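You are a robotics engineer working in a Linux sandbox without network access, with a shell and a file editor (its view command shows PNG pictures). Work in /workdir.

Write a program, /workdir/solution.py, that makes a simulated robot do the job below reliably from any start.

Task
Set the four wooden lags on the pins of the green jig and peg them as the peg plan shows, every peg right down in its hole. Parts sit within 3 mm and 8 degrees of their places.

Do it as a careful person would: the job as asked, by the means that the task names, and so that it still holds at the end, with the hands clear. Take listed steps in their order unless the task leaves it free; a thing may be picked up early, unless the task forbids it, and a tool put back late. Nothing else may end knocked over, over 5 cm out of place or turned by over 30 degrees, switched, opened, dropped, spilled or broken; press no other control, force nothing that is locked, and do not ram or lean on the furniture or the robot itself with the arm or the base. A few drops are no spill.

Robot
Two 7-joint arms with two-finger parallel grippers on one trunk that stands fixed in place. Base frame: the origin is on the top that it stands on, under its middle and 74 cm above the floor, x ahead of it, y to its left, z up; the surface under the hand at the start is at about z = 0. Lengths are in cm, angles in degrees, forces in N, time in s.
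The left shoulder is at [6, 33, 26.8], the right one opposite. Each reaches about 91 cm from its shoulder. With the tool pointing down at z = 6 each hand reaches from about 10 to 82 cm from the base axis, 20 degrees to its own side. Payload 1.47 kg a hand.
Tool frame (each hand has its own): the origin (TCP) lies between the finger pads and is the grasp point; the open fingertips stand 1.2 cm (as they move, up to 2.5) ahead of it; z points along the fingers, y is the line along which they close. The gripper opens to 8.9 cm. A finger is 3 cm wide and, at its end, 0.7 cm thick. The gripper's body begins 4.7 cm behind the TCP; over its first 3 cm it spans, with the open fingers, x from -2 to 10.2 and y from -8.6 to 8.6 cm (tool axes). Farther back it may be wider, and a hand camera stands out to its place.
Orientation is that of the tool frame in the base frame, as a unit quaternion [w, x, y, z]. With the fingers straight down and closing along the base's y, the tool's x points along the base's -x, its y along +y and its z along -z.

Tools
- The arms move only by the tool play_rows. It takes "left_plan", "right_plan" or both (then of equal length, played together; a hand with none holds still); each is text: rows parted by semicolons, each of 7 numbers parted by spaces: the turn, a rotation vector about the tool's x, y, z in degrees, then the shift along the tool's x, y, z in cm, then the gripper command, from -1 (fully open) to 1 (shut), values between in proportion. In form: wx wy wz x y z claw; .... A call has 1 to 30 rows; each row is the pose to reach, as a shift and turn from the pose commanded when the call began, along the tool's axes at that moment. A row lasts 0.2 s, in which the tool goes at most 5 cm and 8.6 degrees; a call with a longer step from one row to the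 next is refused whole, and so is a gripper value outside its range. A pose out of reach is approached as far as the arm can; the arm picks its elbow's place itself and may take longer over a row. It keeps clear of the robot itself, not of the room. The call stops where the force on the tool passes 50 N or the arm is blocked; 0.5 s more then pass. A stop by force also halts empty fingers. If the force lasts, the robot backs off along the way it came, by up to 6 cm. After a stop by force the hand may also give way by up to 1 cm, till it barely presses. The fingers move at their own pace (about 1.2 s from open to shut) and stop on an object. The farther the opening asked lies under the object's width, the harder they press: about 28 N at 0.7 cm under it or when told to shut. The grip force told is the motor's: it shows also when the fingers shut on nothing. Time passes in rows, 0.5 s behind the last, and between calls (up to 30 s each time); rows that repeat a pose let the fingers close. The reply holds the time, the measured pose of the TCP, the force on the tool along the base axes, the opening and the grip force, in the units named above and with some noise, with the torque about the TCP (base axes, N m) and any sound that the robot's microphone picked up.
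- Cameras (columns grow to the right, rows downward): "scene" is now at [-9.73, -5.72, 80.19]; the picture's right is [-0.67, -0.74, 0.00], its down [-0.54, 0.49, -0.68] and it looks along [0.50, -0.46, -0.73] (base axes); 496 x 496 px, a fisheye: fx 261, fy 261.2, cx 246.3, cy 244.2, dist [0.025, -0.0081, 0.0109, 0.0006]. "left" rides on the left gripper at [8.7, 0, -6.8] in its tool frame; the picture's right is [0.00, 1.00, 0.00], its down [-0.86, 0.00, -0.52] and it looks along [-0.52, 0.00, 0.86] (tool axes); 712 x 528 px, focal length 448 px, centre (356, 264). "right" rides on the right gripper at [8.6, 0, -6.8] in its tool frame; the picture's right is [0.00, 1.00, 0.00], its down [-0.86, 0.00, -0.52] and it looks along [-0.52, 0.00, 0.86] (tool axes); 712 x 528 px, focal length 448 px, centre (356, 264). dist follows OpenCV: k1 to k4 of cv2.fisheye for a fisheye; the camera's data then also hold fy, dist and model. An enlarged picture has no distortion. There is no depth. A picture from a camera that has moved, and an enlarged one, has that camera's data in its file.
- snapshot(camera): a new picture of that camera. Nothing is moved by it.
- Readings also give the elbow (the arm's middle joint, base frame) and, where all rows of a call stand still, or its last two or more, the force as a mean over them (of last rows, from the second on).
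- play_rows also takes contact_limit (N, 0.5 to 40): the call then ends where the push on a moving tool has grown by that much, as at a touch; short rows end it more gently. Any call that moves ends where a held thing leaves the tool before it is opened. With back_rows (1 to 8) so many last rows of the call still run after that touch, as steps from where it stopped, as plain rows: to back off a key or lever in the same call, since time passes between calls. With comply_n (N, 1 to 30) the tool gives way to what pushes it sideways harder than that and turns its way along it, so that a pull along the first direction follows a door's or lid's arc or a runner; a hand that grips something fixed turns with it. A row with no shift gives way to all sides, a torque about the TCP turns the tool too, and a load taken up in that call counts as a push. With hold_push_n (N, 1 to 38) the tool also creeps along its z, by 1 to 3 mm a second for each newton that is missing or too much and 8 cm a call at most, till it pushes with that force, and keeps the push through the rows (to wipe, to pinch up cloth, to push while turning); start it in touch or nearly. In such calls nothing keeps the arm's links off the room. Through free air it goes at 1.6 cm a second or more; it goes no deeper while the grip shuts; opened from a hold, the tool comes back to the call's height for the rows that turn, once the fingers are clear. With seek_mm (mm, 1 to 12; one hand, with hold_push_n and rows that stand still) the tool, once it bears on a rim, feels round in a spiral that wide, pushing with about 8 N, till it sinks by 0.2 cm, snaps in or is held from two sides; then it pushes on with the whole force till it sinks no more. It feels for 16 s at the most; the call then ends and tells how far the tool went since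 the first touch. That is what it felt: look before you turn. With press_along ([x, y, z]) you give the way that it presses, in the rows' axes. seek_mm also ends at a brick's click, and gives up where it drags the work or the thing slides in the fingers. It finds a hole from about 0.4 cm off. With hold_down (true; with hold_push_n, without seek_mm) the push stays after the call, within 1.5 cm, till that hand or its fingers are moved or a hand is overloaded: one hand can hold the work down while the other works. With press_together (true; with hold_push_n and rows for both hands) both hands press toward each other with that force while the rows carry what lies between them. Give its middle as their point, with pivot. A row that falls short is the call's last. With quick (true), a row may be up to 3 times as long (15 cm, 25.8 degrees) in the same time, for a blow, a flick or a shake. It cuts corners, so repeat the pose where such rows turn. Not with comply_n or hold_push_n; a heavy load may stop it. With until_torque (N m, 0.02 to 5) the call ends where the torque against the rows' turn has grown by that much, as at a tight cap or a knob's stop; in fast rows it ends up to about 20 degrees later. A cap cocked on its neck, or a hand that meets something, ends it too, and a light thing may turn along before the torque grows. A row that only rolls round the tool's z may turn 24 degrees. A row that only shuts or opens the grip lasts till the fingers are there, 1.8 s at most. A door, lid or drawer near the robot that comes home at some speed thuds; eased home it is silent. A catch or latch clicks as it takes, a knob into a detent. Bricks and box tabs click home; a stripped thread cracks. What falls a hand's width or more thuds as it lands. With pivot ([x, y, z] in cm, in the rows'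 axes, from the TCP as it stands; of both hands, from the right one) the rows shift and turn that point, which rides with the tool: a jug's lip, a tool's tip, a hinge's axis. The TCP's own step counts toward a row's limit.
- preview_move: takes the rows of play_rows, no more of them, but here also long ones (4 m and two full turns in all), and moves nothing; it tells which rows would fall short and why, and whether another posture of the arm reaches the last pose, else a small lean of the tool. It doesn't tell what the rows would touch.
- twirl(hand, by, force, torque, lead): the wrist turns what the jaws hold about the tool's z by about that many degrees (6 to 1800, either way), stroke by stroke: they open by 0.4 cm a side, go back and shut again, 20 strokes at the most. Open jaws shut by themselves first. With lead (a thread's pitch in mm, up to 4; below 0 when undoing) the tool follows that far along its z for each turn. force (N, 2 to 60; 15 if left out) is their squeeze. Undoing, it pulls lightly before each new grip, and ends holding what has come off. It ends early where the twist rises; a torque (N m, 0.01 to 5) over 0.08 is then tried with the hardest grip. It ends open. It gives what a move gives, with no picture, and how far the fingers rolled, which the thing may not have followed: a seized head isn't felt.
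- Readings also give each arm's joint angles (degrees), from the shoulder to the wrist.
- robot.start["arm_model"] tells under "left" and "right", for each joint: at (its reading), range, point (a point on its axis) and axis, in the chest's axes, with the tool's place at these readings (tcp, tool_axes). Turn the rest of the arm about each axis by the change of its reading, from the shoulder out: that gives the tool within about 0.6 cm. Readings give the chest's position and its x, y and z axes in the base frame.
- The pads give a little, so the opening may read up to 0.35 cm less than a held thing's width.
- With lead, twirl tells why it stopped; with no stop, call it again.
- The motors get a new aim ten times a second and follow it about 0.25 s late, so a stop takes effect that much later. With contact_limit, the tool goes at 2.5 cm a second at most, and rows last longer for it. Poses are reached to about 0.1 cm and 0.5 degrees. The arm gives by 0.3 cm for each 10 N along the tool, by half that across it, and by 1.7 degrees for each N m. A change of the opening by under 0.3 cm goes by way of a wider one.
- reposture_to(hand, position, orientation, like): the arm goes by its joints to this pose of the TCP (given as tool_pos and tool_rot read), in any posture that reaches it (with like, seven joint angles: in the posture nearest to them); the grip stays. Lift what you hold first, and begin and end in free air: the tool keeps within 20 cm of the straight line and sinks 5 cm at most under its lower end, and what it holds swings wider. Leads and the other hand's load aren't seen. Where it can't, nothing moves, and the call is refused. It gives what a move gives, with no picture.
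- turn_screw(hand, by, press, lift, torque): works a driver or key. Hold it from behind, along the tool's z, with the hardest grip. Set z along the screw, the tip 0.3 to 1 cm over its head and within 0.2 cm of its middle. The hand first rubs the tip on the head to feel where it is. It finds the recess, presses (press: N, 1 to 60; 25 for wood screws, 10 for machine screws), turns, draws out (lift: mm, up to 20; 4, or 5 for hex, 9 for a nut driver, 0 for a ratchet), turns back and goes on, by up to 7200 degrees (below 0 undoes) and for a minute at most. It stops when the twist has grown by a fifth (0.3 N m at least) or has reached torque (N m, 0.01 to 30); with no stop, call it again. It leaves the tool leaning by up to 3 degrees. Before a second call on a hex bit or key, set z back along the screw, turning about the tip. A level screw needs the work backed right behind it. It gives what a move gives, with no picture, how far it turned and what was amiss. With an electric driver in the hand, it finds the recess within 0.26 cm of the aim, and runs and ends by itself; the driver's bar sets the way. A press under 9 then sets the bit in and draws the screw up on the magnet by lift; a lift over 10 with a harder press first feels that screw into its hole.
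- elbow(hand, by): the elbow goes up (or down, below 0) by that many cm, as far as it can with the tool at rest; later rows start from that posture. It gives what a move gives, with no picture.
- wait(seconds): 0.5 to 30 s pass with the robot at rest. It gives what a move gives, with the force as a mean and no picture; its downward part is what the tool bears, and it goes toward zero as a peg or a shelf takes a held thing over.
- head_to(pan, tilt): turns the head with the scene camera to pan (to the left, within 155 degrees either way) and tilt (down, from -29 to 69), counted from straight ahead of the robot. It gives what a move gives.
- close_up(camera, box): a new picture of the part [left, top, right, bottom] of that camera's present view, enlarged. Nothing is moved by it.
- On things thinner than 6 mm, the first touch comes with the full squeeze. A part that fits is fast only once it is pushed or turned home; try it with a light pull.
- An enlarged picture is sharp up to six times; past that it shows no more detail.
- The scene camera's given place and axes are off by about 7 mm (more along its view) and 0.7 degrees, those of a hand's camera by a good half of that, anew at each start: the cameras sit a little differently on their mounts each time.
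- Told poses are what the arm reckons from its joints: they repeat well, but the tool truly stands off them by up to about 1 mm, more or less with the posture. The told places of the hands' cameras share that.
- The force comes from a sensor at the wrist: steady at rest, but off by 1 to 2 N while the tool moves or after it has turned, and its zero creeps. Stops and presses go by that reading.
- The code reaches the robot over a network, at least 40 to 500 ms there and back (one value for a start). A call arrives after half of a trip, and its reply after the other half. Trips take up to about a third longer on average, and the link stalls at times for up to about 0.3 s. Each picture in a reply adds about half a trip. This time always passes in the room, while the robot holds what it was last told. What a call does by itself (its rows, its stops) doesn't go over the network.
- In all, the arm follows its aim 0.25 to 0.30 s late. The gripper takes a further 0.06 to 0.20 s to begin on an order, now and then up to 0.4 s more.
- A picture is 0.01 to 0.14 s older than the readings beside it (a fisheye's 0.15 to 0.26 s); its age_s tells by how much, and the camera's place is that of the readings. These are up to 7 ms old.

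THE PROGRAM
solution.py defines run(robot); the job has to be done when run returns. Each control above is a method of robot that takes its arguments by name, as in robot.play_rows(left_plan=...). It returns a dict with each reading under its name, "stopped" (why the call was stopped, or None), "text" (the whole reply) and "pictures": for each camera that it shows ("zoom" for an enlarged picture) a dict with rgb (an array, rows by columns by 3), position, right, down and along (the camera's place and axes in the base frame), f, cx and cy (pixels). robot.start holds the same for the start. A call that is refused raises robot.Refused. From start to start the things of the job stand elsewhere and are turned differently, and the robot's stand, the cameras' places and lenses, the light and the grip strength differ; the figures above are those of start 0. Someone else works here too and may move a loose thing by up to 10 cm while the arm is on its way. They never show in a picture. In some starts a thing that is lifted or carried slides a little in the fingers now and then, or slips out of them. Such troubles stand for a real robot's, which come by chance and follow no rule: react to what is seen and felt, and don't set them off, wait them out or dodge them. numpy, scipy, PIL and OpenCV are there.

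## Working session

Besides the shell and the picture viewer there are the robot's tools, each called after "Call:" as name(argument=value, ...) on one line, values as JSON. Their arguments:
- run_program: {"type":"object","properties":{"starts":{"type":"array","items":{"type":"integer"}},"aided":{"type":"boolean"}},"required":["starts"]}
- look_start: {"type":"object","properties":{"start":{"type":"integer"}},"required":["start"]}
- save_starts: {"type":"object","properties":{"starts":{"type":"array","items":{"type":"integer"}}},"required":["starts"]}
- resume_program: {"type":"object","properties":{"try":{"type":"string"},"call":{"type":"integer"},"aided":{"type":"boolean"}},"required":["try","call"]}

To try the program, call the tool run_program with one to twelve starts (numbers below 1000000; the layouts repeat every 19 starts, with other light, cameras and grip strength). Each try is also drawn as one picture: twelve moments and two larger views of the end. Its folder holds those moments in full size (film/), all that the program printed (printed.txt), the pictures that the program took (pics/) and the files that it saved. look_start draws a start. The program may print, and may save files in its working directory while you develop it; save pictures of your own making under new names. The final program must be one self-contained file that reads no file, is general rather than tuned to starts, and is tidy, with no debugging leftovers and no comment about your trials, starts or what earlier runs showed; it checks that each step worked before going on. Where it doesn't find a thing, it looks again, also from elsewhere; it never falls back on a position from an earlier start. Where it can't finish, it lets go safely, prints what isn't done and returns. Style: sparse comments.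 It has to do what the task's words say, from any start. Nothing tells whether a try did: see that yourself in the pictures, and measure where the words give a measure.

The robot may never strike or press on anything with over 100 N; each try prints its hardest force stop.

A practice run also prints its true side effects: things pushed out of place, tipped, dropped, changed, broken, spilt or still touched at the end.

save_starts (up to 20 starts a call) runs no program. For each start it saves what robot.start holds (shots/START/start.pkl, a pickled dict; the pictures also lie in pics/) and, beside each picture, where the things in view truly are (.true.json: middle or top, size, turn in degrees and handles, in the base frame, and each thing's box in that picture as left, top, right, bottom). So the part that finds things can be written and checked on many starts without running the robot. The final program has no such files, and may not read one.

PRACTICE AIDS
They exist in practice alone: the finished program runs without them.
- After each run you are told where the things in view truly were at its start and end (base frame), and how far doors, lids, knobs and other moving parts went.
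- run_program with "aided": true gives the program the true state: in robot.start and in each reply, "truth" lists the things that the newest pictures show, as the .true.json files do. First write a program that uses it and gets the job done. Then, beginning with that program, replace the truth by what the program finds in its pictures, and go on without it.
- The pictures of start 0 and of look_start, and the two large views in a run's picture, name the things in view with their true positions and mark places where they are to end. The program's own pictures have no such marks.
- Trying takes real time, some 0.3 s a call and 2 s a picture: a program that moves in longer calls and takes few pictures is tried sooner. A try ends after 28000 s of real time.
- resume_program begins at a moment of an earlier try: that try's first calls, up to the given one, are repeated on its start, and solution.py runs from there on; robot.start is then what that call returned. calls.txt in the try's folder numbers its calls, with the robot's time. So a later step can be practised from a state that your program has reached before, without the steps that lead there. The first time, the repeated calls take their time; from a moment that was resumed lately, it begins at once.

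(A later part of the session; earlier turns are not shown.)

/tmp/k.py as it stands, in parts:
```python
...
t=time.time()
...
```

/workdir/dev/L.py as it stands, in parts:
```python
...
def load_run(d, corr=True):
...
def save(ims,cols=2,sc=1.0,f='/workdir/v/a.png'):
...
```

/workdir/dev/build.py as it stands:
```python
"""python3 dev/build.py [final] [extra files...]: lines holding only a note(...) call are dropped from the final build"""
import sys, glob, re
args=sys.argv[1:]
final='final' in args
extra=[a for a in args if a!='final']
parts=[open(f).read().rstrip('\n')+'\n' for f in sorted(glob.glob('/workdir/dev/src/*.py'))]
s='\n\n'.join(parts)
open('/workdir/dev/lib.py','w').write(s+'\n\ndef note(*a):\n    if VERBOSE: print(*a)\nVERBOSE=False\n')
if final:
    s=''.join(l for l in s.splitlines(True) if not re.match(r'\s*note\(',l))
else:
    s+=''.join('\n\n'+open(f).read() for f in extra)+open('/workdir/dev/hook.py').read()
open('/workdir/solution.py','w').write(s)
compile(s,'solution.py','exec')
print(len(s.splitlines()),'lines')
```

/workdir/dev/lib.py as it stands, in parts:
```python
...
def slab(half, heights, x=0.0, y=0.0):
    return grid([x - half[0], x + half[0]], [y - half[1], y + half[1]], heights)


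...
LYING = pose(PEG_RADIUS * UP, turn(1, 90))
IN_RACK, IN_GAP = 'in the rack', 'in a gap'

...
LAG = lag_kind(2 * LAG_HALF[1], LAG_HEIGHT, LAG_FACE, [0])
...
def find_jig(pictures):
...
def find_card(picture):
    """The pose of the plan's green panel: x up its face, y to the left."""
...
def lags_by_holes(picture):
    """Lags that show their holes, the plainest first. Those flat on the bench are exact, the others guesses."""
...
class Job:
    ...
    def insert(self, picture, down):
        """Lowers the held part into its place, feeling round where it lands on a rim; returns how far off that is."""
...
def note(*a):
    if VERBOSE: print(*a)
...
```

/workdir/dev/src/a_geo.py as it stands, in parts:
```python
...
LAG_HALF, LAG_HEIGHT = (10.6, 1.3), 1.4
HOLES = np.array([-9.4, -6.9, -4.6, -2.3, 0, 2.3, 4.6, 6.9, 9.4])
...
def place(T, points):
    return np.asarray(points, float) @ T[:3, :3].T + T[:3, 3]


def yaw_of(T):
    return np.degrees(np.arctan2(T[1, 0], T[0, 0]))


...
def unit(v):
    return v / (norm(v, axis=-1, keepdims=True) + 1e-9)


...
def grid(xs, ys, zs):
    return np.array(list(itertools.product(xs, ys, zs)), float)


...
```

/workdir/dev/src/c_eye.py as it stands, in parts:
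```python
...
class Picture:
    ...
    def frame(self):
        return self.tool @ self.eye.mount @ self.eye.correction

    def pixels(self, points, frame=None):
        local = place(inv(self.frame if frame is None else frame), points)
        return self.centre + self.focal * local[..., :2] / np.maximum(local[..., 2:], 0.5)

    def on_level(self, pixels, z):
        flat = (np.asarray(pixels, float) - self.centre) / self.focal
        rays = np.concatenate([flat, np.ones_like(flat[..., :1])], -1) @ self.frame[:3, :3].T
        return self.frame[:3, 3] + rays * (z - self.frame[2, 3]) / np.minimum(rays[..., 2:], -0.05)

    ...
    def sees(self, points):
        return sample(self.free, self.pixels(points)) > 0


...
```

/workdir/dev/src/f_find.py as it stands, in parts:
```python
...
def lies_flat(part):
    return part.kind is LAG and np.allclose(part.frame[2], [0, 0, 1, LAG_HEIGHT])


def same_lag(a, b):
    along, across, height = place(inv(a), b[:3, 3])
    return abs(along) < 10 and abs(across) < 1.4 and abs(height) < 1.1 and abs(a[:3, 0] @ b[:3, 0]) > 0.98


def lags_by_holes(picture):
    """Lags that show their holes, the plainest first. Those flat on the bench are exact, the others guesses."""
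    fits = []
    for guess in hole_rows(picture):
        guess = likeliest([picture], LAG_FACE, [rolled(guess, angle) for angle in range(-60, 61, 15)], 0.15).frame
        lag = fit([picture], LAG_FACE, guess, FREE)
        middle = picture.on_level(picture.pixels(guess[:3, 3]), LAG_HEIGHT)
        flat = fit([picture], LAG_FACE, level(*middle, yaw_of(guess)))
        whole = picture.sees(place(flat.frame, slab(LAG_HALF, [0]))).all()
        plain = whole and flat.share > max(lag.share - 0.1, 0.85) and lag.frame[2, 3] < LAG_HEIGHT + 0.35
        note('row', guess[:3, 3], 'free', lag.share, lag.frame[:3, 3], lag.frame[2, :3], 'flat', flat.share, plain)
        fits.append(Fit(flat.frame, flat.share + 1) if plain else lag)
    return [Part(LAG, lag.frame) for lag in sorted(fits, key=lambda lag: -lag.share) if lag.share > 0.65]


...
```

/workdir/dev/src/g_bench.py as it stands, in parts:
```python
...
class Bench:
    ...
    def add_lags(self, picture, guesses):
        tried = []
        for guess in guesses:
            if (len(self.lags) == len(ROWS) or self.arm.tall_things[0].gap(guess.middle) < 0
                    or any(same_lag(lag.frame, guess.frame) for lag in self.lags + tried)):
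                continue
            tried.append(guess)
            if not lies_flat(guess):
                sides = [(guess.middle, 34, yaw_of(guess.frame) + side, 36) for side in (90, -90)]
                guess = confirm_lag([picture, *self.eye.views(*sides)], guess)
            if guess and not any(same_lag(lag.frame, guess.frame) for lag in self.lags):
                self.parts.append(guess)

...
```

```bash
cd /workdir && head -5 runs/014_start15/notes.txt | cut -c1-200; cat > /tmp/y.py <<'E'
import sys; sys.path.insert(0,'dev')
from L import *
R=load_run('014_start15',corr=False)
print(find_jig([R.P[k] for k in (1,2,3)]))
for k in (4,5,6): print(k,find_card(R.P[k]))
lib.VERBOSE=True
ims=[R.P[k].rgb for k in (4,5)]
for r in ('012_start9','013_start13'):
    R=load_run(r)
    for k in (3,2): print(r,k); lags_by_holes(R.P[k]); ims.append(R.P[k].rgb)
save(ims,2,0.7)
E
python3 /tmp/y.py
```

```text
[11s c7 p3] jig [ 23.22 -42.69] 0.12
[16s c9 p4] card [ 44.59 -34.6   12.76] 11.30 00b 01b 04b 06r 11b 12b 15b 22b 23b 24b 30b 33b 35b 
[32s c15 p7] calibrated 0.87 [ 22.99 -43.  ] 0.03 [ 0.15 -0.19 -0.11  0.24 -0.15  0.04]
[32s c15 p7] LAG 0 [  9.12 -15.  ] -110.83 hold [-0.1  0.   1.7] 25.00 [ 121.8   -29.08  -48.75  162.2   -17.89   64.9  -156.  ] [ -61.02  -38.01   -0.03  171.77   12.64   68.92 -158.  ]
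[41s c18 p8] hover 0.99 [-0.04 -0.01  0.    0.    0.   -0.02]
[[  1.     -0.002   0.     23.216]
 [  0.002   1.      0.    -42.69 ]
 [  0.      0.      1.      0.   ]
 [  0.      0.      0.      1.   ]]
4 [[  0.507  -0.207  -0.836  44.59 ]
 [  0.101   0.978  -0.181 -34.602]
 [  0.856   0.007   0.517  12.764]
 [  0.      0.      0.      1.   ]]
5 None
6 None
012_start9 3
row [  7.68  -21.489   2.038] free 0.7336065573770492 [  7.871 -21.47    2.502] [-0.15  -0.018  0.989] flat 0.36885245901639346 False
row [  6.239 -19.726   1.136] free 0.8114754098360656 [  6.73  -19.507   2.525] [0.144 0.028 0.989] flat 0.7295081967213115 False
row [  4.845 -17.932   0.333] free 0.8729508196721312 [  5.24  -17.702   1.565] [ 0.068 -0.012  0.998] flat 0.8319672131147541 False
row [  3.968 -15.785   1.246] free 1.0 [  3.992 -15.763   1.336] [ 0.003 -0.02   1.   ] flat 1.0 False
row [  2.742 -13.833   1.073] free 0.976303317535545 [  2.702 -13.82    1.012] [-0.12  -0.051  0.991] flat 0.8862559241706162 False
row [  5.461 -17.618   2.179] free 0.8729508196721312 [  5.407 -17.637   2.031] [-0.098 -0.013  0.995] flat 0.8319672131147541 False
row [  9.12  -23.164   3.058] free 0.6557377049180327 [  9.217 -23.299   3.05 ] [-0.188  0.692  0.697] flat 0.27049180327868855 False
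row [  1.666 -11.832   1.303] free 0.9675675675675676 [  1.544 -11.809   1.075] [-0.161 -0.063  0.985] flat 0.8702702702702703 False
row [16.185 -2.12   0.637] free 0.8729508196721312 [16.22  -2.16   0.968] [-0.092 -0.042  0.995] flat 0.7950819672131147 False
row [16.81  -4.471  1.298] free 1.0 [16.827 -4.476  1.4  ] [-0.004  0.034  0.999] flat 1.0 True
row [17.473 -6.834  2.623] free 0.8770491803278688 [17.471 -6.826  2.492] [-0.107 -0.109  0.988] flat 0.7991803278688525 False
row [15.597  0.18   0.582] free 0.7868852459016393 [15.631  0.153  0.795] [-0.169 -0.044  0.985] flat 0.7090163934426229 False
row [18.072 -9.062  3.327] free 0.7868852459016393 [18.107 -9.087  3.601] [-0.179  0.303  0.936] flat 0.7131147540983607 False
row [36.126 -4.878  1.416] free 1.0 [36.177 -4.885  1.327] [ 0.007 -0.619  0.785] flat 0.9950980392156863 False
row [35.724 -7.286  2.686] free 0.8666666666666667 [35.925 -7.268  2.166] [-0.085 -0.661  0.745] flat 0.8097345132743363 False
row [35.335 -9.59   3.913] free 0.7782426778242678 [35.887 -9.551  2.424] [0.119 0.66  0.742] flat 0.7112970711297071 False
row [24.924 -2.071  1.313] free 1.0 [24.925 -2.072  1.425] [-0.003 -0.06   0.998] flat 1.0 True
row [24.772 -4.62   2.91 ] free 0.8688524590163934 [24.81  -4.566  2.638] [-0.111  0.085  0.99 ] flat 0.7827868852459017 False
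row [24.671 -6.976  3.954] free 0.7663934426229508 [24.786 -6.839  2.755] [-0.117 -0.268  0.956] flat 0.7295081967213115 False
row [36.289 -2.476  0.806] free 0.9774011299435028 [36.326 -2.485  0.777] [ 0.098 -0.563  0.821] flat 0.9101123595505618 False
row [25.012  0.46   0.376] free 0.8483606557377049 [24.965  0.331  1.053] [ 0.052 -0.093  0.994] flat 0.7991803278688525 False
row [24.945  0.387  0.8  ] free 0.8401639344262295 [24.944  0.278  1.253] [ 0.029 -0.094  0.995] flat 0.7991803278688525 False
012_start9 2
row [  9.    -23.782   1.881] free 0.6291666666666667 [ 10.24  -24.334   4.113] [-0.105 -0.107  0.989] flat 0.5840336134453782 False
013_start13 3
row [11.758 -7.807  1.243] free 0.9959016393442623 [11.79  -7.824  1.331] [0.    0.064 0.998] flat 0.9959016393442623 True
row [ 11.481 -10.062   1.911] free 0.8729508196721312 [ 11.456 -10.082   1.738] [-0.104  0.031  0.994] flat 0.8278688524590164 False
row [ 11.181 -12.298   2.444] free 0.8032786885245902 [ 11.132 -12.335   2.134] [-0.149  0.428  0.891] flat 0.7418032786885246 False
row [12.2   -5.59   1.321] free 0.8565573770491803 [12.181 -5.555  1.157] [0.095 0.125 0.988] flat 0.7950819672131147 False
row [18.689 -7.582  1.279] free 1.0 [18.699 -7.565  1.352] [-0.003  0.039  0.999] flat 1.0 True
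row [18.789 -9.897  2.06 ] free 0.8565573770491803 [18.792 -9.876  2.041] [-0.114  0.101  0.988] flat 0.7950819672131147 False
row [ 18.874 -12.164   2.638] free 0.7581967213114754 [ 18.867 -12.149   2.667] [-0.169 -0.094  0.981] flat 0.6885245901639344 False
row [18.621 -5.281  1.099] free 0.860655737704918 [18.637 -5.277  1.171] [0.132 0.053 0.99 ] flat 0.7950819672131147 False
row [12.695 -3.378  1.6  ] free 0.7827868852459017 [12.673 -3.336  1.438] [0.164 0.308 0.937] flat 0.7254098360655737 False
row [14.74  -3.922  3.443] free 0.38114754098360654 [14.407 -3.739  1.947] [-0.227  0.206  0.952] flat 0.26229508196721313 False
row [13.531 -7.802  0.766] free 0.45901639344262296 [13.73  -7.845  2.408] [-0.309  0.19   0.932] flat 0.38524590163934425 False
row [18.568 -2.988  1.232] free 0.8155737704918032 [18.588 -2.955  1.223] [0.176 0.054 0.983] flat 0.75 False
row [23.85  -5.148  1.12 ] free 1.0 [23.843 -5.166  1.357] [-0.004 -0.05   0.999] flat 1.0 True
row [23.729 -7.53   2.051] free 0.8770491803278688 [23.734 -7.538  2.15 ] [-0.093  0.042  0.995] flat 0.8114754098360656 False
row [23.639 -9.822  2.486] free 0.7827868852459017 [23.612 -9.853  3.132] [-0.171  0.153  0.973] flat 0.7377049180327869 False
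row [39.462 -5.723  1.194] free 0.979253112033195 [39.392 -5.73   1.336] [0.002 0.038 0.999] flat 0.983402489626556 False
row [37.271 -7.833  3.406] free 0.8688524590163934 [37.325 -7.815  3.248] [-0.11   0.095  0.989] flat 0.7991803278688525 False
row [35.663 -9.71   4.383] free 0.7909836065573771 [35.72  -9.703  4.207] [-0.153  0.135  0.979] flat 0.7213114754098361 False
row [23.993 -0.449  0.803] free 0.7418032786885246 [23.99  -0.473  0.961] [ 0.208 -0.069  0.976] flat 0.6926229508196722 False
row [23.936 -2.786  0.738] free 0.8524590163934426 [23.937 -2.787  0.878] [ 0.109 -0.069  0.992] flat 0.7909836065573771 False
row [24.039 -0.464  0.841] free 0.7418032786885246 [23.99  -0.473  0.958] [ 0.208 -0.069  0.976] flat 0.6926229508196722 False
013_start13 2
```

View /workdir/v/a.png

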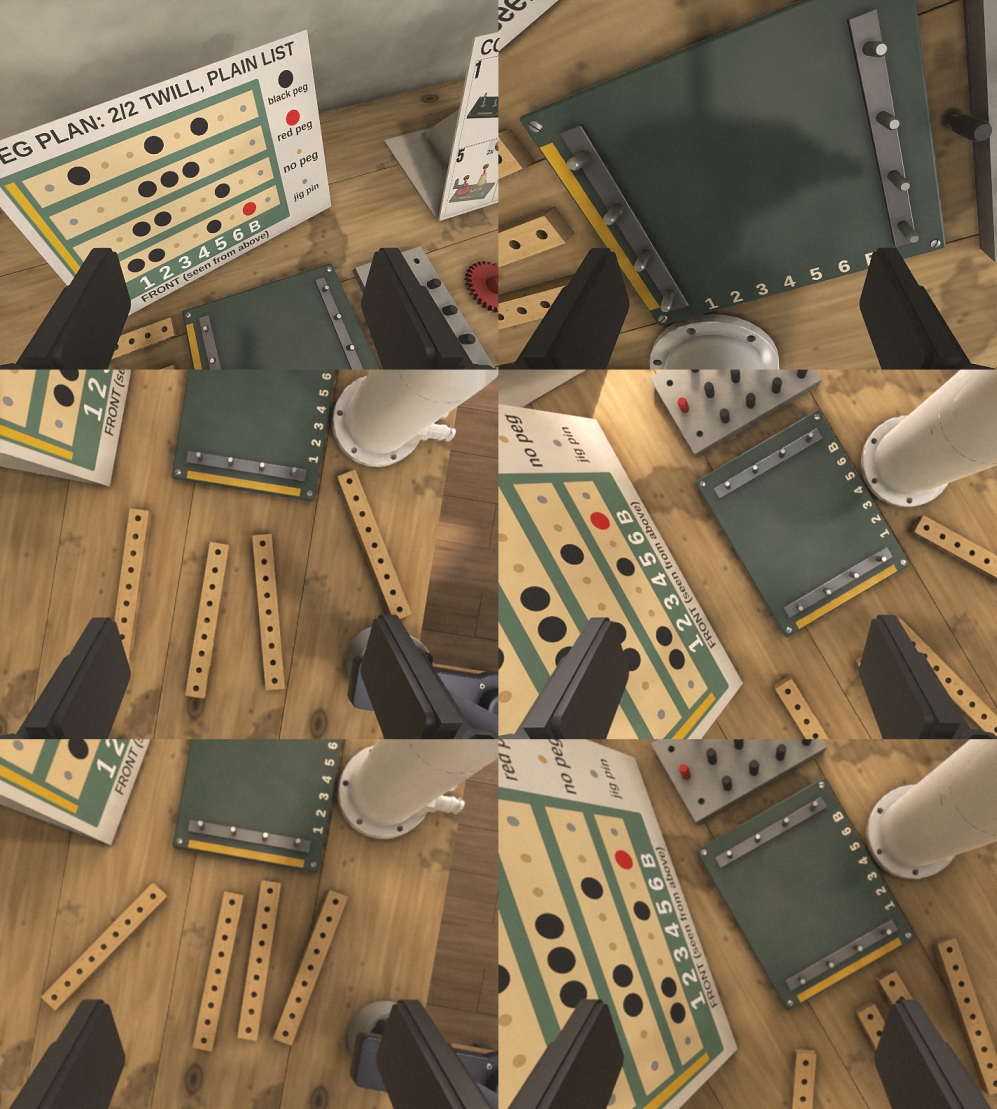

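```bash
cd /workdir && python3 - <<'E'
p='dev/src/f_find.py'; s=open(p).read()
a=s.index("def same_lag("); b=s.index("def lags_by_holes(")
s=s[:a]+'''def same_lag(picture, *lags):
    """Whether two lags lie on one line in the picture."""
    (a, b), (c, d) = (picture.on_level(picture.pixels(place(lag.frame, grid([-5, 5], [0], [0]))), 2) for lag in lags)
    return norm(a + b - c - d) < 24 and abs(np.cross([c - a, d - a], unit(b - a))[:, 2]).max() < 1.5


'''+s[b:]
s=s.replace('''        whole = picture.sees(place(flat.frame, slab(LAG_HALF, [0]))).all()
        plain = whole and flat.share > max(lag.share - 0.1, 0.85) and lag.frame[2, 3] < LAG_HEIGHT + 0.35
        note('row', guess[:3, 3], 'free', lag.share, lag.frame[:3, 3], lag.frame[2, :3], 'flat', flat.share, plain)
''','''        plain = (flat.share > 0.9 and lag.frame[2, 3] < LAG_HEIGHT + 0.35
                 and picture.sees(place(flat.frame, grid(HOLES, [0], [0]))).sum() >= 8)
''')
open(p,'w').write(s)
p='dev/src/g_bench.py'; s=open(p).read()
s=s.replace("same_lag(lag.frame, guess.frame)","same_lag(picture, lag, guess)")
s=s.replace('''            tried.append(guess)
''','''            tried.append(guess)
            note('guess', guess.kind is LAG, lies_flat(guess), guess.middle, yaw_of(guess.frame))
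''')
open(p,'w').write(s)
E
cat > dev/sum.py <<'E'
"""python3 dev/sum.py 015 [-v]: verdict from truth (aided) or printed text, setbacks"""
import sys,glob,re,pickle
for d in sorted(glob.glob(f'/workdir/runs/{sys.argv[1]}_start*'),key=lambda d:int(d.split('start')[1])):
    N=open(d+'/notes.txt').read().splitlines()
    P=open(d+'/printed.txt').read().strip().splitlines()
    print('==',d.split('/')[-1],N[-1],'| moves',sum('MOVE' in l for l in N),'seeks',sum('] seek' in l for l in N),'exams',sum('] examine' in l for l in N),'confirms',sum('] confirm' in l for l in N),'refused',sum('REFUSED' in l for l in N),'|',P[-1][:90] if P else '')
    for l in N:
        if re.search('SETBACK|INJECT|Error',l): print('   ',l[:150])
E
python3 dev/build.py
```

```text
1756 lines
```

Call:
run_program(starts=[2,3,9,11], aided=true)

```text
start 2: the program ran to its end; ended at 505 s after 294 calls; force stops 0; side effects: none; picture: runs/015_start2/film.png
truly, at the start (base frame, cm): dobby lag middle [8.0, -5.2, 0.7], turned -94.0 degrees; black peg middle [13.0, -45.5, 2.2], turned -90.0 degrees; black peg middle [13.0, -49.5, 2.2], turned -90.0 degrees; black peg middle [13.0, -53.5, 2.2], turned -90.0 degrees; red peg middle [29.0, -49.5, 2.2], turned -90.0 degrees; dobby lag middle [18.1, -0.2, 0.7], turned -95.0 degrees; black peg middle [17.0, -45.5, 2.2], turned -90.0 degrees; black peg middle [17.0, -49.5, 2.2], turned -90.0 degrees; black peg middle [17.0, -53.5, 2.2], turned -90.0 degrees; dobby lag middle [23.9, -2.4, 0.7], turned -89.0 degrees; black peg middle [21.0, -45.5, 2.2], turned -90.0 degrees; black peg middle [21.0, -49.5, 2.2], turned -90.0 degrees; black peg middle [21.0, -53.5, 2.2], turned -90.0 degrees; dobby lag middle [29.5, 2.5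, 0.7], turned -89.0 degrees; black peg middle [25.0, -45.5, 2.2], turned -90.0 degrees; black peg middle [25.0, -49.5, 2.2], turned -90.0 degrees
truly, at the end (base frame, cm): dobby lag middle [29.3, -28.0, 2.3], turned -90.0 degrees; black peg middle [16.7, -21.2, 3.4], turned 0.0 degrees; black peg middle [25.1, -27.9, 3.4], turned 0.0 degrees; black peg middle [29.3, -21.0, 3.4], turned -30.0 degrees; red peg middle [16.7, -34.9, 3.4], turned -140.0 degrees; dobby lag middle [25.1, -27.9, 2.3], turned -90.0 degrees; black peg middle [20.9, -32.5, 3.4], turned -50.0 degrees; black peg middle [25.1, -30.2, 3.4], turned -30.0 degrees; black peg middle [29.2, -28.0, 3.4], turned -10.0 degrees; dobby lag middle [20.9, -27.9, 2.3], turned -90.0 degrees; black peg middle [16.7, -23.4, 3.4], turned -30.0 degrees; black peg middle [20.9, -23.3, 3.4], turned -30.0 degrees; black peg middle [29.3, -32.5, 3.4], turned -50.0 degrees; dobby lag middle [16.7, -28.0, 2.3], turned -90.0 degrees; black peg middle [16.7, -30.4, 3.4], turned -120.0 degrees; black peg middle [20.9, -25.6, 3.4], turned -60.0 degrees
truly, parts that move: mailer right front ear turns from 90 (shut) to 0 (open) degrees: -0 at the start, -0 to -0 on the way, -0 at the end
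Setback: the black peg does not seem to be in its place; looking again.
All lags are on their pins and pegged as the plan shows.

start 3: the program ran to its end; ended at 441 s after 290 calls; force stops 0; side effects: none; picture: runs/015_start3/film.png
truly, at the start (base frame, cm): dobby lag middle [4.1, -16.2, 0.7], turned -94.0 degrees; black peg middle [13.0, -50.5, 2.2], turned -90.0 degrees; black peg middle [13.0, -54.5, 2.2], turned -90.0 degrees; black peg middle [13.0, -58.5, 2.2], turned -90.0 degrees; dobby lag middle [12.6, -11.5, 0.7], turned -109.0 degrees; black peg middle [17.0, -50.5, 2.2], turned -90.0 degrees; black peg middle [17.0, -54.5, 2.2], turned -90.0 degrees; black peg middle [17.0, -58.5, 2.2], turned -90.0 degrees; dobby lag middle [22.5, -6.7, 0.7], turned -85.0 degrees; black peg middle [21.0, -50.5, 2.2], turned -90.0 degrees; black peg middle [21.0, -54.5, 2.2], turned -90.0 degrees; black peg middle [21.0, -58.5, 2.2], turned -90.0 degrees; dobby lag middle [28.6, -4.9, 0.7], turned 88.0 degrees; black peg middle [25.0, -50.5, 2.2], turned -90.0 degrees; black peg middle [25.0, -54.5, 2.2], turned -90.0 degrees; black peg middle [25.0, -58.5, 2.2], turned -90.0 degrees
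truly, at the end (base frame, cm): dobby lag middle [29.3, -33.0, 2.3], turned 90.0 degrees; black peg middle [20.9, -30.6, 3.4], turned -30.0 degrees; black peg middle [25.2, -30.7, 3.4], turned -20.0 degrees; black peg middle [29.4, -26.1, 3.4], turned -20.0 degrees; red peg middle [16.7, -40.0, 3.4], turned -120.0 degrees; dobby lag middle [25.1, -32.9, 2.3], turned 90.0 degrees; black peg middle [16.8, -26.2, 3.4], turned -30.0 degrees; black peg middle [25.1, -32.9, 3.4], turned -50.0 degrees; black peg middle [29.3, -37.6, 3.4], turned -71.0 degrees; dobby lag middle [20.9, -32.9, 2.3], turned -90.0 degrees; black peg middle [16.7, -28.5, 3.4], turned 20.0 degrees; black peg middle [20.9, -28.3, 3.4], turned -50.0 degrees; black peg middle [29.4, -32.9, 3.4], turned -60.0 degrees; dobby lag middle [16.7, -33.0, 2.3], turned 90.0 degrees; black peg middle [16.7, -35.4, 3.4], turned -1.0 degrees; black peg middle [20.9, -37.5, 3.4], turned -60.0 degrees
truly, parts that move: mailer right front ear turns from 90 (shut) to 0 (open) degrees: -0 at the start, -0 to -0 on the way, -0 at the end; mailer inner wall turns from 90 (shut) to 0 (open) degrees: 0 at the start, 0 to 0 on the way, 0 at the end; mailer wall top turns from 90 (shut) to 0 (open) degrees: -0 at the start, -0 to -0 on the way, -0 at the end
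All lags are on their pins and pegged as the plan shows.

start 9: the program ran to its end; ended at 594 s after 332 calls; force stops 0; side effects: none; picture: runs/015_start9/film.png
truly, at the start (base frame, cm): dobby lag middle [4.0, -15.8, 0.7], turned -59.0 degrees; black peg middle [13.0, -50.5, 2.2], turned -90.0 degrees; black peg middle [13.0, -54.5, 2.2], turned -90.0 degrees; black peg middle [-1.0, -54.4, 1.7], turned -73.0 degrees; red peg middle [29.0, -54.5, 2.2], turned -90.0 degrees; dobby lag middle [16.9, -4.5, 0.7], turned -76.0 degrees; black peg middle [17.0, -50.5, 2.2], turned -90.0 degrees; black peg middle [17.0, -54.5, 2.2], turned -90.0 degrees; black peg middle [17.0, -58.5, 2.2], turned -90.0 degrees; dobby lag middle [25.0, -2.1, 0.7], turned -90.0 degrees; black peg middle [21.0, -50.5, 2.2], turned -90.0 degrees; black peg middle [21.0, -54.5, 2.2], turned -90.0 degrees; black peg middle [21.0, -58.5, 2.2], turned -90.0 degrees; dobby lag middle [36.2, -4.9, 0.7], turned -89.0 degrees; black peg middle [25.0, -50.5, 2.2], turned -90.0 degrees; black peg middle [25.0, -54.5, 2.2], turned -90.0 degrees
truly, at the end (base frame, cm): dobby lag middle [29.3, -33.0, 2.3], turned -90.0 degrees; black peg middle [20.8, -37.5, 3.4], turned -60.0 degrees; black peg middle [25.1, -35.2, 3.4], turned -30.0 degrees; black peg middle [16.8, -26.1, 3.4], turned -21.0 degrees; red peg middle [16.7, -39.9, 3.4], turned -119.0 degrees; dobby lag middle [25.1, -32.9, 2.3], turned -90.0 degrees; black peg middle [20.8, -30.6, 3.4], turned -50.0 degrees; black peg middle [25.1, -30.7, 3.4], turned -20.0 degrees; black peg middle [29.2, -26.0, 3.4], turned -10.0 degrees; dobby lag middle [20.9, -32.9, 2.3], turned -90.0 degrees; black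 peg middle [16.8, -35.4, 3.4], turned -140.0 degrees; black peg middle [25.1, -33.0, 3.4], turned -86.0 degrees; black peg middle [29.3, -37.6, 3.4], turned -90.0 degrees; dobby lag middle [16.7, -33.0, 2.3], turned -90.0 degrees; black peg middle [16.7, -28.4, 3.4], turned -60.0 degrees; black peg middle [20.9, -28.3, 3.4], turned -11.0 degrees
truly, parts that move: mailer right front ear turns from 90 (shut) to 0 (open) degrees: -0 at the start, -0 to -0 on the way, -0 at the end; mailer right side turns from 90 (shut) to 0 (open) degrees: 0 at the start, 0 to 0 on the way, 0 at the end; mailer inner wall turns from 90 (shut) to 0 (open) degrees: 0 at the start, 0 to 0 on the way, 0 at the end; mailer wall top turns from 90 (shut) to 0 (open) degrees: -0 at the start, -0 to -0 on the way, -0 at the end; mailer front wall turns from 90 (shut) to 0 (open) degrees: -0 at the start, -0 to -0 on the way, -0 at the end
Setback: the lag does not seem to be in its place; looking again.
All lags are on their pins and pegged as the plan shows.

start 11: the program ran to its end; ended at 621 s after 389 calls; force stops 0; side effects: none; picture: runs/015_start11/film.png
truly, at the start (base frame, cm): dobby lag middle [10.6, -15.5, 0.7], turned -105.0 degrees; black peg middle [13.0, -50.5, 2.2], turned -90.0 degrees; black peg middle [13.0, -54.5, 2.2], turned -90.0 degrees; black peg middle [4.0, -50.4, 1.7], turned -83.0 degrees; red peg middle [29.0, -54.5, 2.2], turned -90.0 degrees; dobby lag middle [18.8, -6.3, 0.7], turned -88.0 degrees; black peg middle [17.0, -50.5, 2.2], turned -90.0 degrees; black peg middle [17.0, -54.5, 2.2], turned -90.0 degrees; black peg middle [17.0, -58.5, 2.2], turned -90.0 degrees; dobby lag middle [24.3, -4.8, 0.7], turned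 -93.0 degrees; black peg middle [21.0, -50.5, 2.2], turned -90.0 degrees; black peg middle [21.0, -54.5, 2.2], turned -90.0 degrees; black peg middle [21.0, -58.5, 2.2], turned -90.0 degrees; dobby lag middle [36.4, -3.7, 0.7], turned -106.0 degrees; black peg middle [25.0, -50.5, 2.2], turned -90.0 degrees; black peg middle [25.0, -54.5, 2.2], turned -90.0 degrees
truly, at the end (base frame, cm): dobby lag middle [25.1, -32.9, 2.3], turned 90.0 degrees; black peg middle [20.9, -30.7, 3.4], turned -30.0 degrees; black peg middle [25.1, -35.3, 3.4], turned -30.0 degrees; black peg middle [29.3, -26.1, 3.4], turned -15.0 degrees; red peg middle [16.6, -39.9, 3.4], turned -117.0 degrees; dobby lag middle [29.3, -33.0, 2.3], turned -90.0 degrees; black peg middle [16.7, -26.0, 3.4], turned -30.0 degrees; black peg middle [25.1, -32.9, 3.4], turned -50.0 degrees; black peg middle [29.4, -37.6, 3.4], turned -90.0 degrees; dobby lag middle [16.7, -33.0, 2.3], turned -90.0 degrees; black peg middle [16.7, -28.3, 3.4], turned -70.0 degrees; black peg middle [20.9, -28.3, 3.4], turned -50.0 degrees; black peg middle [25.2, -30.6, 3.4], turned -53.0 degrees; dobby lag middle [20.9, -32.9, 2.3], turned -90.0 degrees; black peg middle [16.6, -35.2, 3.4], turned -130.0 degrees; black peg middle [20.9, -37.5, 3.4], turned -60.0 degrees
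truly, parts that move: mailer inner wall turns from 90 (shut) to 0 (open) degrees: 0 at the start, 0 to 0 on the way, 0 at the end; mailer right side turns from 90 (shut) to 0 (open) degrees: 0 at the start, 0 to 0 on the way, 0 at the end; mailer wall top turns from 90 (shut) to 0 (open) degrees: -0 at the start, -0 to -0 on the way, -0 at the end; mailer front wall turns from 90 (shut) to 0 (open) degrees: -0 at the start, -0 to -0 on the way, -0 at the end
Setback: the part slipped out of the fingers; looking again.
All lags are on their pins and pegged as the plan shows.
```

```bash
cd /workdir && python3 dev/sum.py 015; grep -B7 -A1 SETBACK runs/015_start{2,9}/notes.txt -h | cut -c1-190; grep -h -E "STOCK|guess|confirm|examine|\] peg|no peg|gap" runs/015_start{9,11}/notes.txt | cut -c1-230; grep -h "\] seat" runs/015_*/notes.txt | awk '{print $6,$7,$8,$9,$10,$11}' | sort | head -12; grep -h "\] socket" runs/015_*/notes.txt | sed 's/.*socket//; s/in the rack/(r r)/' | sort -k3 | head -12;  grep -h "\] socket" runs/015_*/notes.txt | sed 's/.*socket//; s/in the rack/(r r)/' | sort -k4 | head -8
```

```text
== 015_start2 [505s c294 p70] END cpu 14.85 | moves 17 seeks 1 exams 0 confirms 0 refused 0 | All lags are on their pins and pegged as the plan shows.
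    [282s c159 p40] SETBACK the black peg does not seem to be in its place
== 015_start3 [441s c290 p66] END cpu 18.99 | moves 17 seeks 1 exams 0 confirms 0 refused 0 | All lags are on their pins and pegged as the plan shows.
== 015_start9 [593s c332 p82] END cpu 27.12 | moves 17 seeks 3 exams 3 confirms 1 refused 0 | All lags are on their pins and pegged as the plan shows.
    [230s c115 p34] SETBACK the lag does not seem to be in its place
== 015_start11 [621s c389 p106] END cpu 38.04 | moves 19 seeks 0 exams 3 confirms 6 refused 0 | All lags are on their pins and pegged as the plan shows.
    [181s c102 p38] SETBACK the part slipped out of the fingers
[256s c144 p37] MOVE black peg [ 13.   -45.55   2.15] -> (0, 0) [ 16.64 -21.14   3.35] cost 1.92 grip 0 [-0.71  0.    1.21] [ 47. -23.  21. 161.  -7.  72. 158.]
[261s c147 p38] sight 0.75 [-0.06  0.05  0.  ]
[268s c150 p38] gripped 1.27 28.00 [0.3, 0.0, 0.2]
[273s c153 p39] held 0.96 [ 0.01  0.01  0.    0.    0.   -0.  ]
[273s c153 p39] mark 1.00 [ 0.02  0.01 -0.15]
[279s c156 p39] down 0.00 [0.2, 0.2, 0.6]
[282s c159 p40] socket (0, 0) 0.69 0.42 [ 0.03 -0.03  0.  ]
[282s c159 p40] SETBACK the black peg does not seem to be in its place
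[290s c165 p42] seat 0 0.69 [0.04 0.05 0.03]
--
[206s c104 p32] sight 0.82 [ 0.03 -0.01  0.  ]
[208s c105 p32] gripped 2.61 27.90 [-0.6, 0.1, 0.3]
[213s c108 p33] held 0.96 [-0.04 -0.02 -0.06  0.   -0.27  0.1 ]
[213s c108 p33] mark 0.39 [ 0.04 -0.01  0.07]
[218s c111 p33] down 1.58 [-0.6, 0.6, 0.2]
[227s c112 p33] seek [-0.11  0.11 -0.13] stopped in row 1 (right hand): it sank and bears again, or is held from two sides; the commanded pose is now the measured one
[230s c115 p34] seat 3 0.96 [0.08 2.26 0.07]
[230s c115 p34] SETBACK the lag does not seem to be in its place
[239s c121 p36] seat 0 0.97 [0.03 0.07 0.1 ]
[38s c16 p7] guess True True [  4.05 -15.81   0.7 ] 120.41
[38s c16 p7] guess True True [16.88 -4.55  0.7 ] -75.93
[38s c16 p7] guess True True [24.98 -2.15  0.7 ] -90.09
[38s c16 p7] guess True False [36.24 -4.97  0.64] 91.26
[48s c21 p9] confirm True 1.00 [36.22 -4.9   1.45] [ 0. -0.  1.]
[56s c26 p11] examine [ 23.67 -46.08   0.6 ]
[66s c32 p14] no peg [ 23.67 -46.08   0.6 ] 0.29
[66s c32 p14] examine [ -2.67 -54.51   0.6 ]
[78s c40 p17] peg 0.71 0.46 [ -1.02 -54.45   1.57] 0.32
[78s c40 p17] STOCK 0 l[  4.  -15.8   0.7]t0 l[16.9 -4.5  0.7]t0 l[25.  -2.2  0.7]t0 l[36.2 -4.9  0.7]t0 b[ -1.  -54.5   1.7]t0 rack 12 undone 17
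[245s c125 p38] gap -4.20 0.00 [ 18.8 -41.2   2.3]
[245s c125 p38] gap 0.00 0.00 [ 23.  -41.2   2.3]
[245s c125 p38] gap 4.20 0.00 [ 27.2 -41.2   2.3]
[245s c125 p38] examine [ -1.02 -54.46   0.6 ]
[262s c131 p41] peg 0.73 0.45 [ -1.04 -54.45   1.56] 0.22
[262s c131 p41] STOCK 0 b[ -1.  -54.4   1.7]t0 rack 12 undone 13
[593s c332 p82] STOCK 0 rack 0 undone 0
[31s c15 p7] guess True True [ 10.63 -15.46   0.7 ] -105.56
[31s c15 p7] guess True True [18.77 -6.26  0.7 ] 91.45
[31s c15 p7] guess True True [24.23 -4.82  0.7 ] 86.70
[31s c15 p7] guess False False [ 21.59 -24.45 -14.54] 179.23
[43s c20 p9] confirm False 0.37 [ 23.56 -24.68 -14.28] [-0.02  0.33  0.94]
[43s c20 p9] guess False False [ 20.19 -22.64   3.64] 176.51
[49s c24 p11] confirm False 0.37 [ 20.97 -23.11   3.21] [0.21 0.39 0.9 ]
[49s c24 p11] guess False False [ 39.26 -31.98   9.23] 95.58
[56s c28 p13] confirm False 0.37 [ 39.26 -35.91  12.25] [0.   0.16 0.99]
[56s c28 p13] guess False False [ 26.01 -24.61   4.44] 176.67
[62s c32 p15] confirm False 0.26 [ 22.49 -24.65   5.88] [-0.27 -0.44  0.86]
[71s c37 p17] guess False False [ 20.08 -43.4    3.63] 2.63
[76s c41 p19] confirm False 0.30 [ 21.16 -42.96   3.26] [-0.19  0.13  0.97]
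[80s c43 p20] guess True True [36.34 -3.65  0.7 ] 73.83
[86s c47 p22] examine [ 12.12 -66.54   0.6 ]
[97s c53 p25] no peg [ 12.12 -66.54   0.6 ] 0.23
[97s c53 p25] examine [  2.8  -50.19   0.6 ]
[109s c61 p28] peg 0.75 0.59 [  3.96 -50.39   1.56] 0.36
[109s c61 p28] STOCK 0 l[ 10.6 -15.5   0.7]t0 l[18.8 -6.3  0.7]t0 l[24.2 -4.8  0.7]t0 l[36.3 -3.7  0.7]t0 b[  4.  -50.4   1.6]t0 rack 12 undone 17
[193s c110 p41] guess True True [ 10.64 -15.46   0.7 ] -105.30
[193s c110 p41] guess True False [16.61 -6.35  1.25] 91.71
[204s c117 p43] confirm True 0.81 [16.16 -6.39  1.86] [-0.    0.66  0.75]
[210s c121 p45] examine [  3.96 -50.38   0.6 ]
[228s c127 p48] peg 0.75 0.58 [  3.99 -50.38   1.55] 0.29
[228s c127 p48] STOCK 0 l[ 10.6 -15.5   0.7]t0 l[15.7 -6.4  1.3]t42 b[  4.  -50.4   1.7]t0 rack 12 undone 15
[296s c167 p59] guess True True [15.5 -6.4  0.7] 91.68
[302s c171 p61] STOCK 0 l[15.5 -6.4  0.7]t0 rack 13 undone 14
[621s c389 p106] STOCK 0 rack 0 undone 0
0.04 [0.39 2.38 0.56]  
0.05 [0.08 2.47 0.56]  
0.07 [0.32 2.4 1.04]  
0.68 [0.05 0.03 0.06]  
0.69 [0.01 0.05 0.11]  
0.69 [0.04 0.05 0.03]  
0.70 [0.05 0.07 0.04]  
0.71 [0.03 0.05 0.02]  
0.76 [0.06 0.04 0.05]  
0.77 [0.04 0.01 0.08]  
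0.77 [0.05 0.04 0.05]  
0.77 [0.06 0.04 0.06]  
 (0, 6) 0.52 0.57 [ 0.02 -0.05  0.  ]
 (2, 2) 0.53 0.95 [ 0.01 -0.01  0.02]
 (3, 5) 0.54 0.93 [0.02 0.   0.07]
 (2, 4) 0.54 0.96 [ 0.01  0.04 -0.  ]
 (0, 0) 0.55 0.89 [ 0.03 -0.03  0.  ]
 (0, 0) 0.56 0.88 [-0.   -0.01 -0.1 ]
 (3, 5) 0.56 0.97 [-0.01  0.01 -0.04]
 (1, 5) 0.57 1.00 [-0.    0.05 -0.03]
 (2, 4) 0.57 1.00 [-0.01  0.01  0.06]
 (0, 1) 0.58 0.91 [ 0.02 -0.    0.05]
 (0, 1) 0.58 0.93 [ 0.01 -0.04  0.03]
 (0, 6) 0.58 0.95 [ 0.04  0.03 -0.06]
 (0, 0) 0.69 0.42 [ 0.03 -0.03  0.  ]
 (2, 2) 0.70 0.45 [-0.01 -0.05  0.  ]
 (1, 1) 0.65 0.50 [-0.02  0.03  0.  ]
 (0, 0) 0.75 0.55 [ 0.06 -0.02  0.  ]
 (1, 5) 0.66 0.55 [-0.04  0.06  0.  ]
 (1, 1) 0.77 0.57 [ 0.02 -0.02  0.  ]
 (0, 6) 0.52 0.57 [ 0.02 -0.05  0.  ]
 (3, 5) 0.75 0.60 [0.02 0.01 0.  ]
```

```bash
cd /workdir && grep -h -B6 "\] seek" runs/015_*/notes.txt | grep -v -E "sight|gripped" | cut -c1-120; sed -n '/SETBACK/,+40p' runs/015_start11/notes.txt | grep -v -E "socket|seat" | cut -c1-200 | head -20; grep -B5 SETBACK runs/015_start11/notes.txt | cut -c1-200;  cat > /tmp/y.py <<'E'
import sys; sys.path.insert(0,'dev')
from L import *
R=load_run('015_start11')
print([(t['centre'],t['yaw'],t['tilt']) for t in R.P[43].truth if 'lag' in t['name']])
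ims=[R.P[k].rgb for k in (41,42,43)]
R=load_run('015_start2'); ims.append(R.P[40].rgb);ims.append(R.P[39].rgb)
R=load_run('015_start9'); ims.append(R.P[33].rgb)
save(ims,3,0.7)
E
python3 /tmp/y.py
```

```text
[140s c77 p24] held 0.82 [-0.03  0.   -0.01 -0.08  0.23  0.03]
[140s c77 p24] mark 0.66 [ 0.01 -0.02  0.01]
[146s c80 p24] down 1.64 [-0.4, 0.2, -0.4]
[155s c81 p24] seek [-0.1  -0.05 -0.09] stopped in row 1 (right hand): it sank and bears again, or is held from two side
--
[112s c65 p20] held 0.99 [-0.04  0.02 -0.04 -0.    0.24 -0.02]
[112s c65 p20] mark 0.70 [ 0.01 -0.05  0.03]
[116s c68 p20] down 1.58 [-0.7, 0.2, -0.6]
[135s c69 p20] seek [ 0.02  0.24 -0.24] None
--
[166s c84 p28] held 0.96 [-0.1  -0.02 -0.08  0.   -0.34  0.18]
[166s c84 p28] mark 0.68 [-0.05  0.01 -0.01]
[172s c87 p28] down 0.87 [0.2, 0.0, -0.3]
[178s c88 p28] seek [-0.05  0.15  0.59] stopped in row 1 (right hand): it sank and bears again, or is held from two side
[183s c89 p28] seek [0.04 0.01 0.48] stopped in row 1 (right hand): it sank and bears again, or is held from two sides; 
--
[213s c108 p33] held 0.96 [-0.04 -0.02 -0.06  0.   -0.27  0.1 ]
[213s c108 p33] mark 0.39 [ 0.04 -0.01  0.07]
[218s c111 p33] down 1.58 [-0.6, 0.6, 0.2]
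[227s c112 p33] seek [-0.11  0.11 -0.13] stopped in row 1 (right hand): it sank and bears again, or is held from two sid
[181s c102 p38] SETBACK the part slipped out of the fingers
[193s c110 p41] guess True True [ 10.64 -15.46   0.7 ] -105.30
[193s c110 p41] guess True False [16.61 -6.35  1.25] 91.71
[204s c117 p43] confirm True 0.81 [16.16 -6.39  1.86] [-0.    0.66  0.75]
[210s c121 p45] examine [  3.96 -50.38   0.6 ]
[228s c127 p48] peg 0.75 0.58 [  3.99 -50.38   1.55] 0.29
[228s c127 p48] STOCK 0 l[ 10.6 -15.5   0.7]t0 l[15.7 -6.4  1.3]t42 b[  4.  -50.4   1.7]t0 rack 12 undone 15
[228s c127 p48] MOVE lag [ 10.64 -15.46   0.7 ] -> 2 [ 25.11 -33.     2.3 ] cost 4.48 grip 0.00 [-0.1  0.   1.7] [ -24.  -42.   -0.  175.   26.   60. -130.]
[238s c130 p49] sight 0.99 [-0.02 -0.06  0.  ]
[242s c133 p50] sight 0.89 [ 0.02 -0.03  0.  ]
[244s c134 p50] gripped 2.61 26.00 [0.0, 0.0, 0.2]
[250s c137 p51] held 0.97 [-0.02  0.02 -0.04  0.   -0.17  0.13]
[250s c137 p51] mark 0.64 [-0.02 -0.03  0.06]
[256s c140 p51] down -0.07 [-0.3, 0.0, -0.3]
[258s c143 p52] MOVE black peg [  3.99 -50.39   1.65] -> in the rack [ 13.02 -58.49   2.15] cost 4.70 grip 0 [-0.71  0.    1.21] [-102.  -24.    2.  166.   44.   55. -132.]
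[264s c146 p53] sight 0.49 [0.01 0.03 0.  ]
[270s c149 p53] gripped 1.29 26.50 [-0.4, 0.2, 0.0]
[274s c152 p54] held 0.96 [-0.01  0.02  0.    0.   -0.   -0.  ]
[274s c152 p54] mark 0.56 [-0.23  0.37  2.87]
[279s c155 p54] down 0.01 [-0.5, 0.0, 0.8]
[168s c94 p36] seat 1 0.97 [0.03 0.03 0.06]
[168s c94 p36] MOVE lag [18.77 -6.26  0.7 ] -> 2 [ 25.11 -33.     2.3 ] cost 2.37 grip 0.50 [-0.61  0.    1.71] [ 35. -31.  -1. 170. -32.  66. 144.]
[172s c97 p37] sight 1.00 [ 0.04 -0.04  0.  ]
[177s c100 p38] sight 0.88 [-0.01  0.02  0.  ]
[179s c101 p38] gripped 2.61 25.80 [-0.2, -0.2, -0.1]
[181s c102 p38] SETBACK the part slipped out of the fingers
[([10.6, -15.5, 0.7], -105.0, 0), ([15.7, -6.4, 1.4], -88.0, 137), ([16.7, -33.0, 2.3], -90.0, 0), ([20.9, -33.0, 2.3], -90.0, 0)]
```

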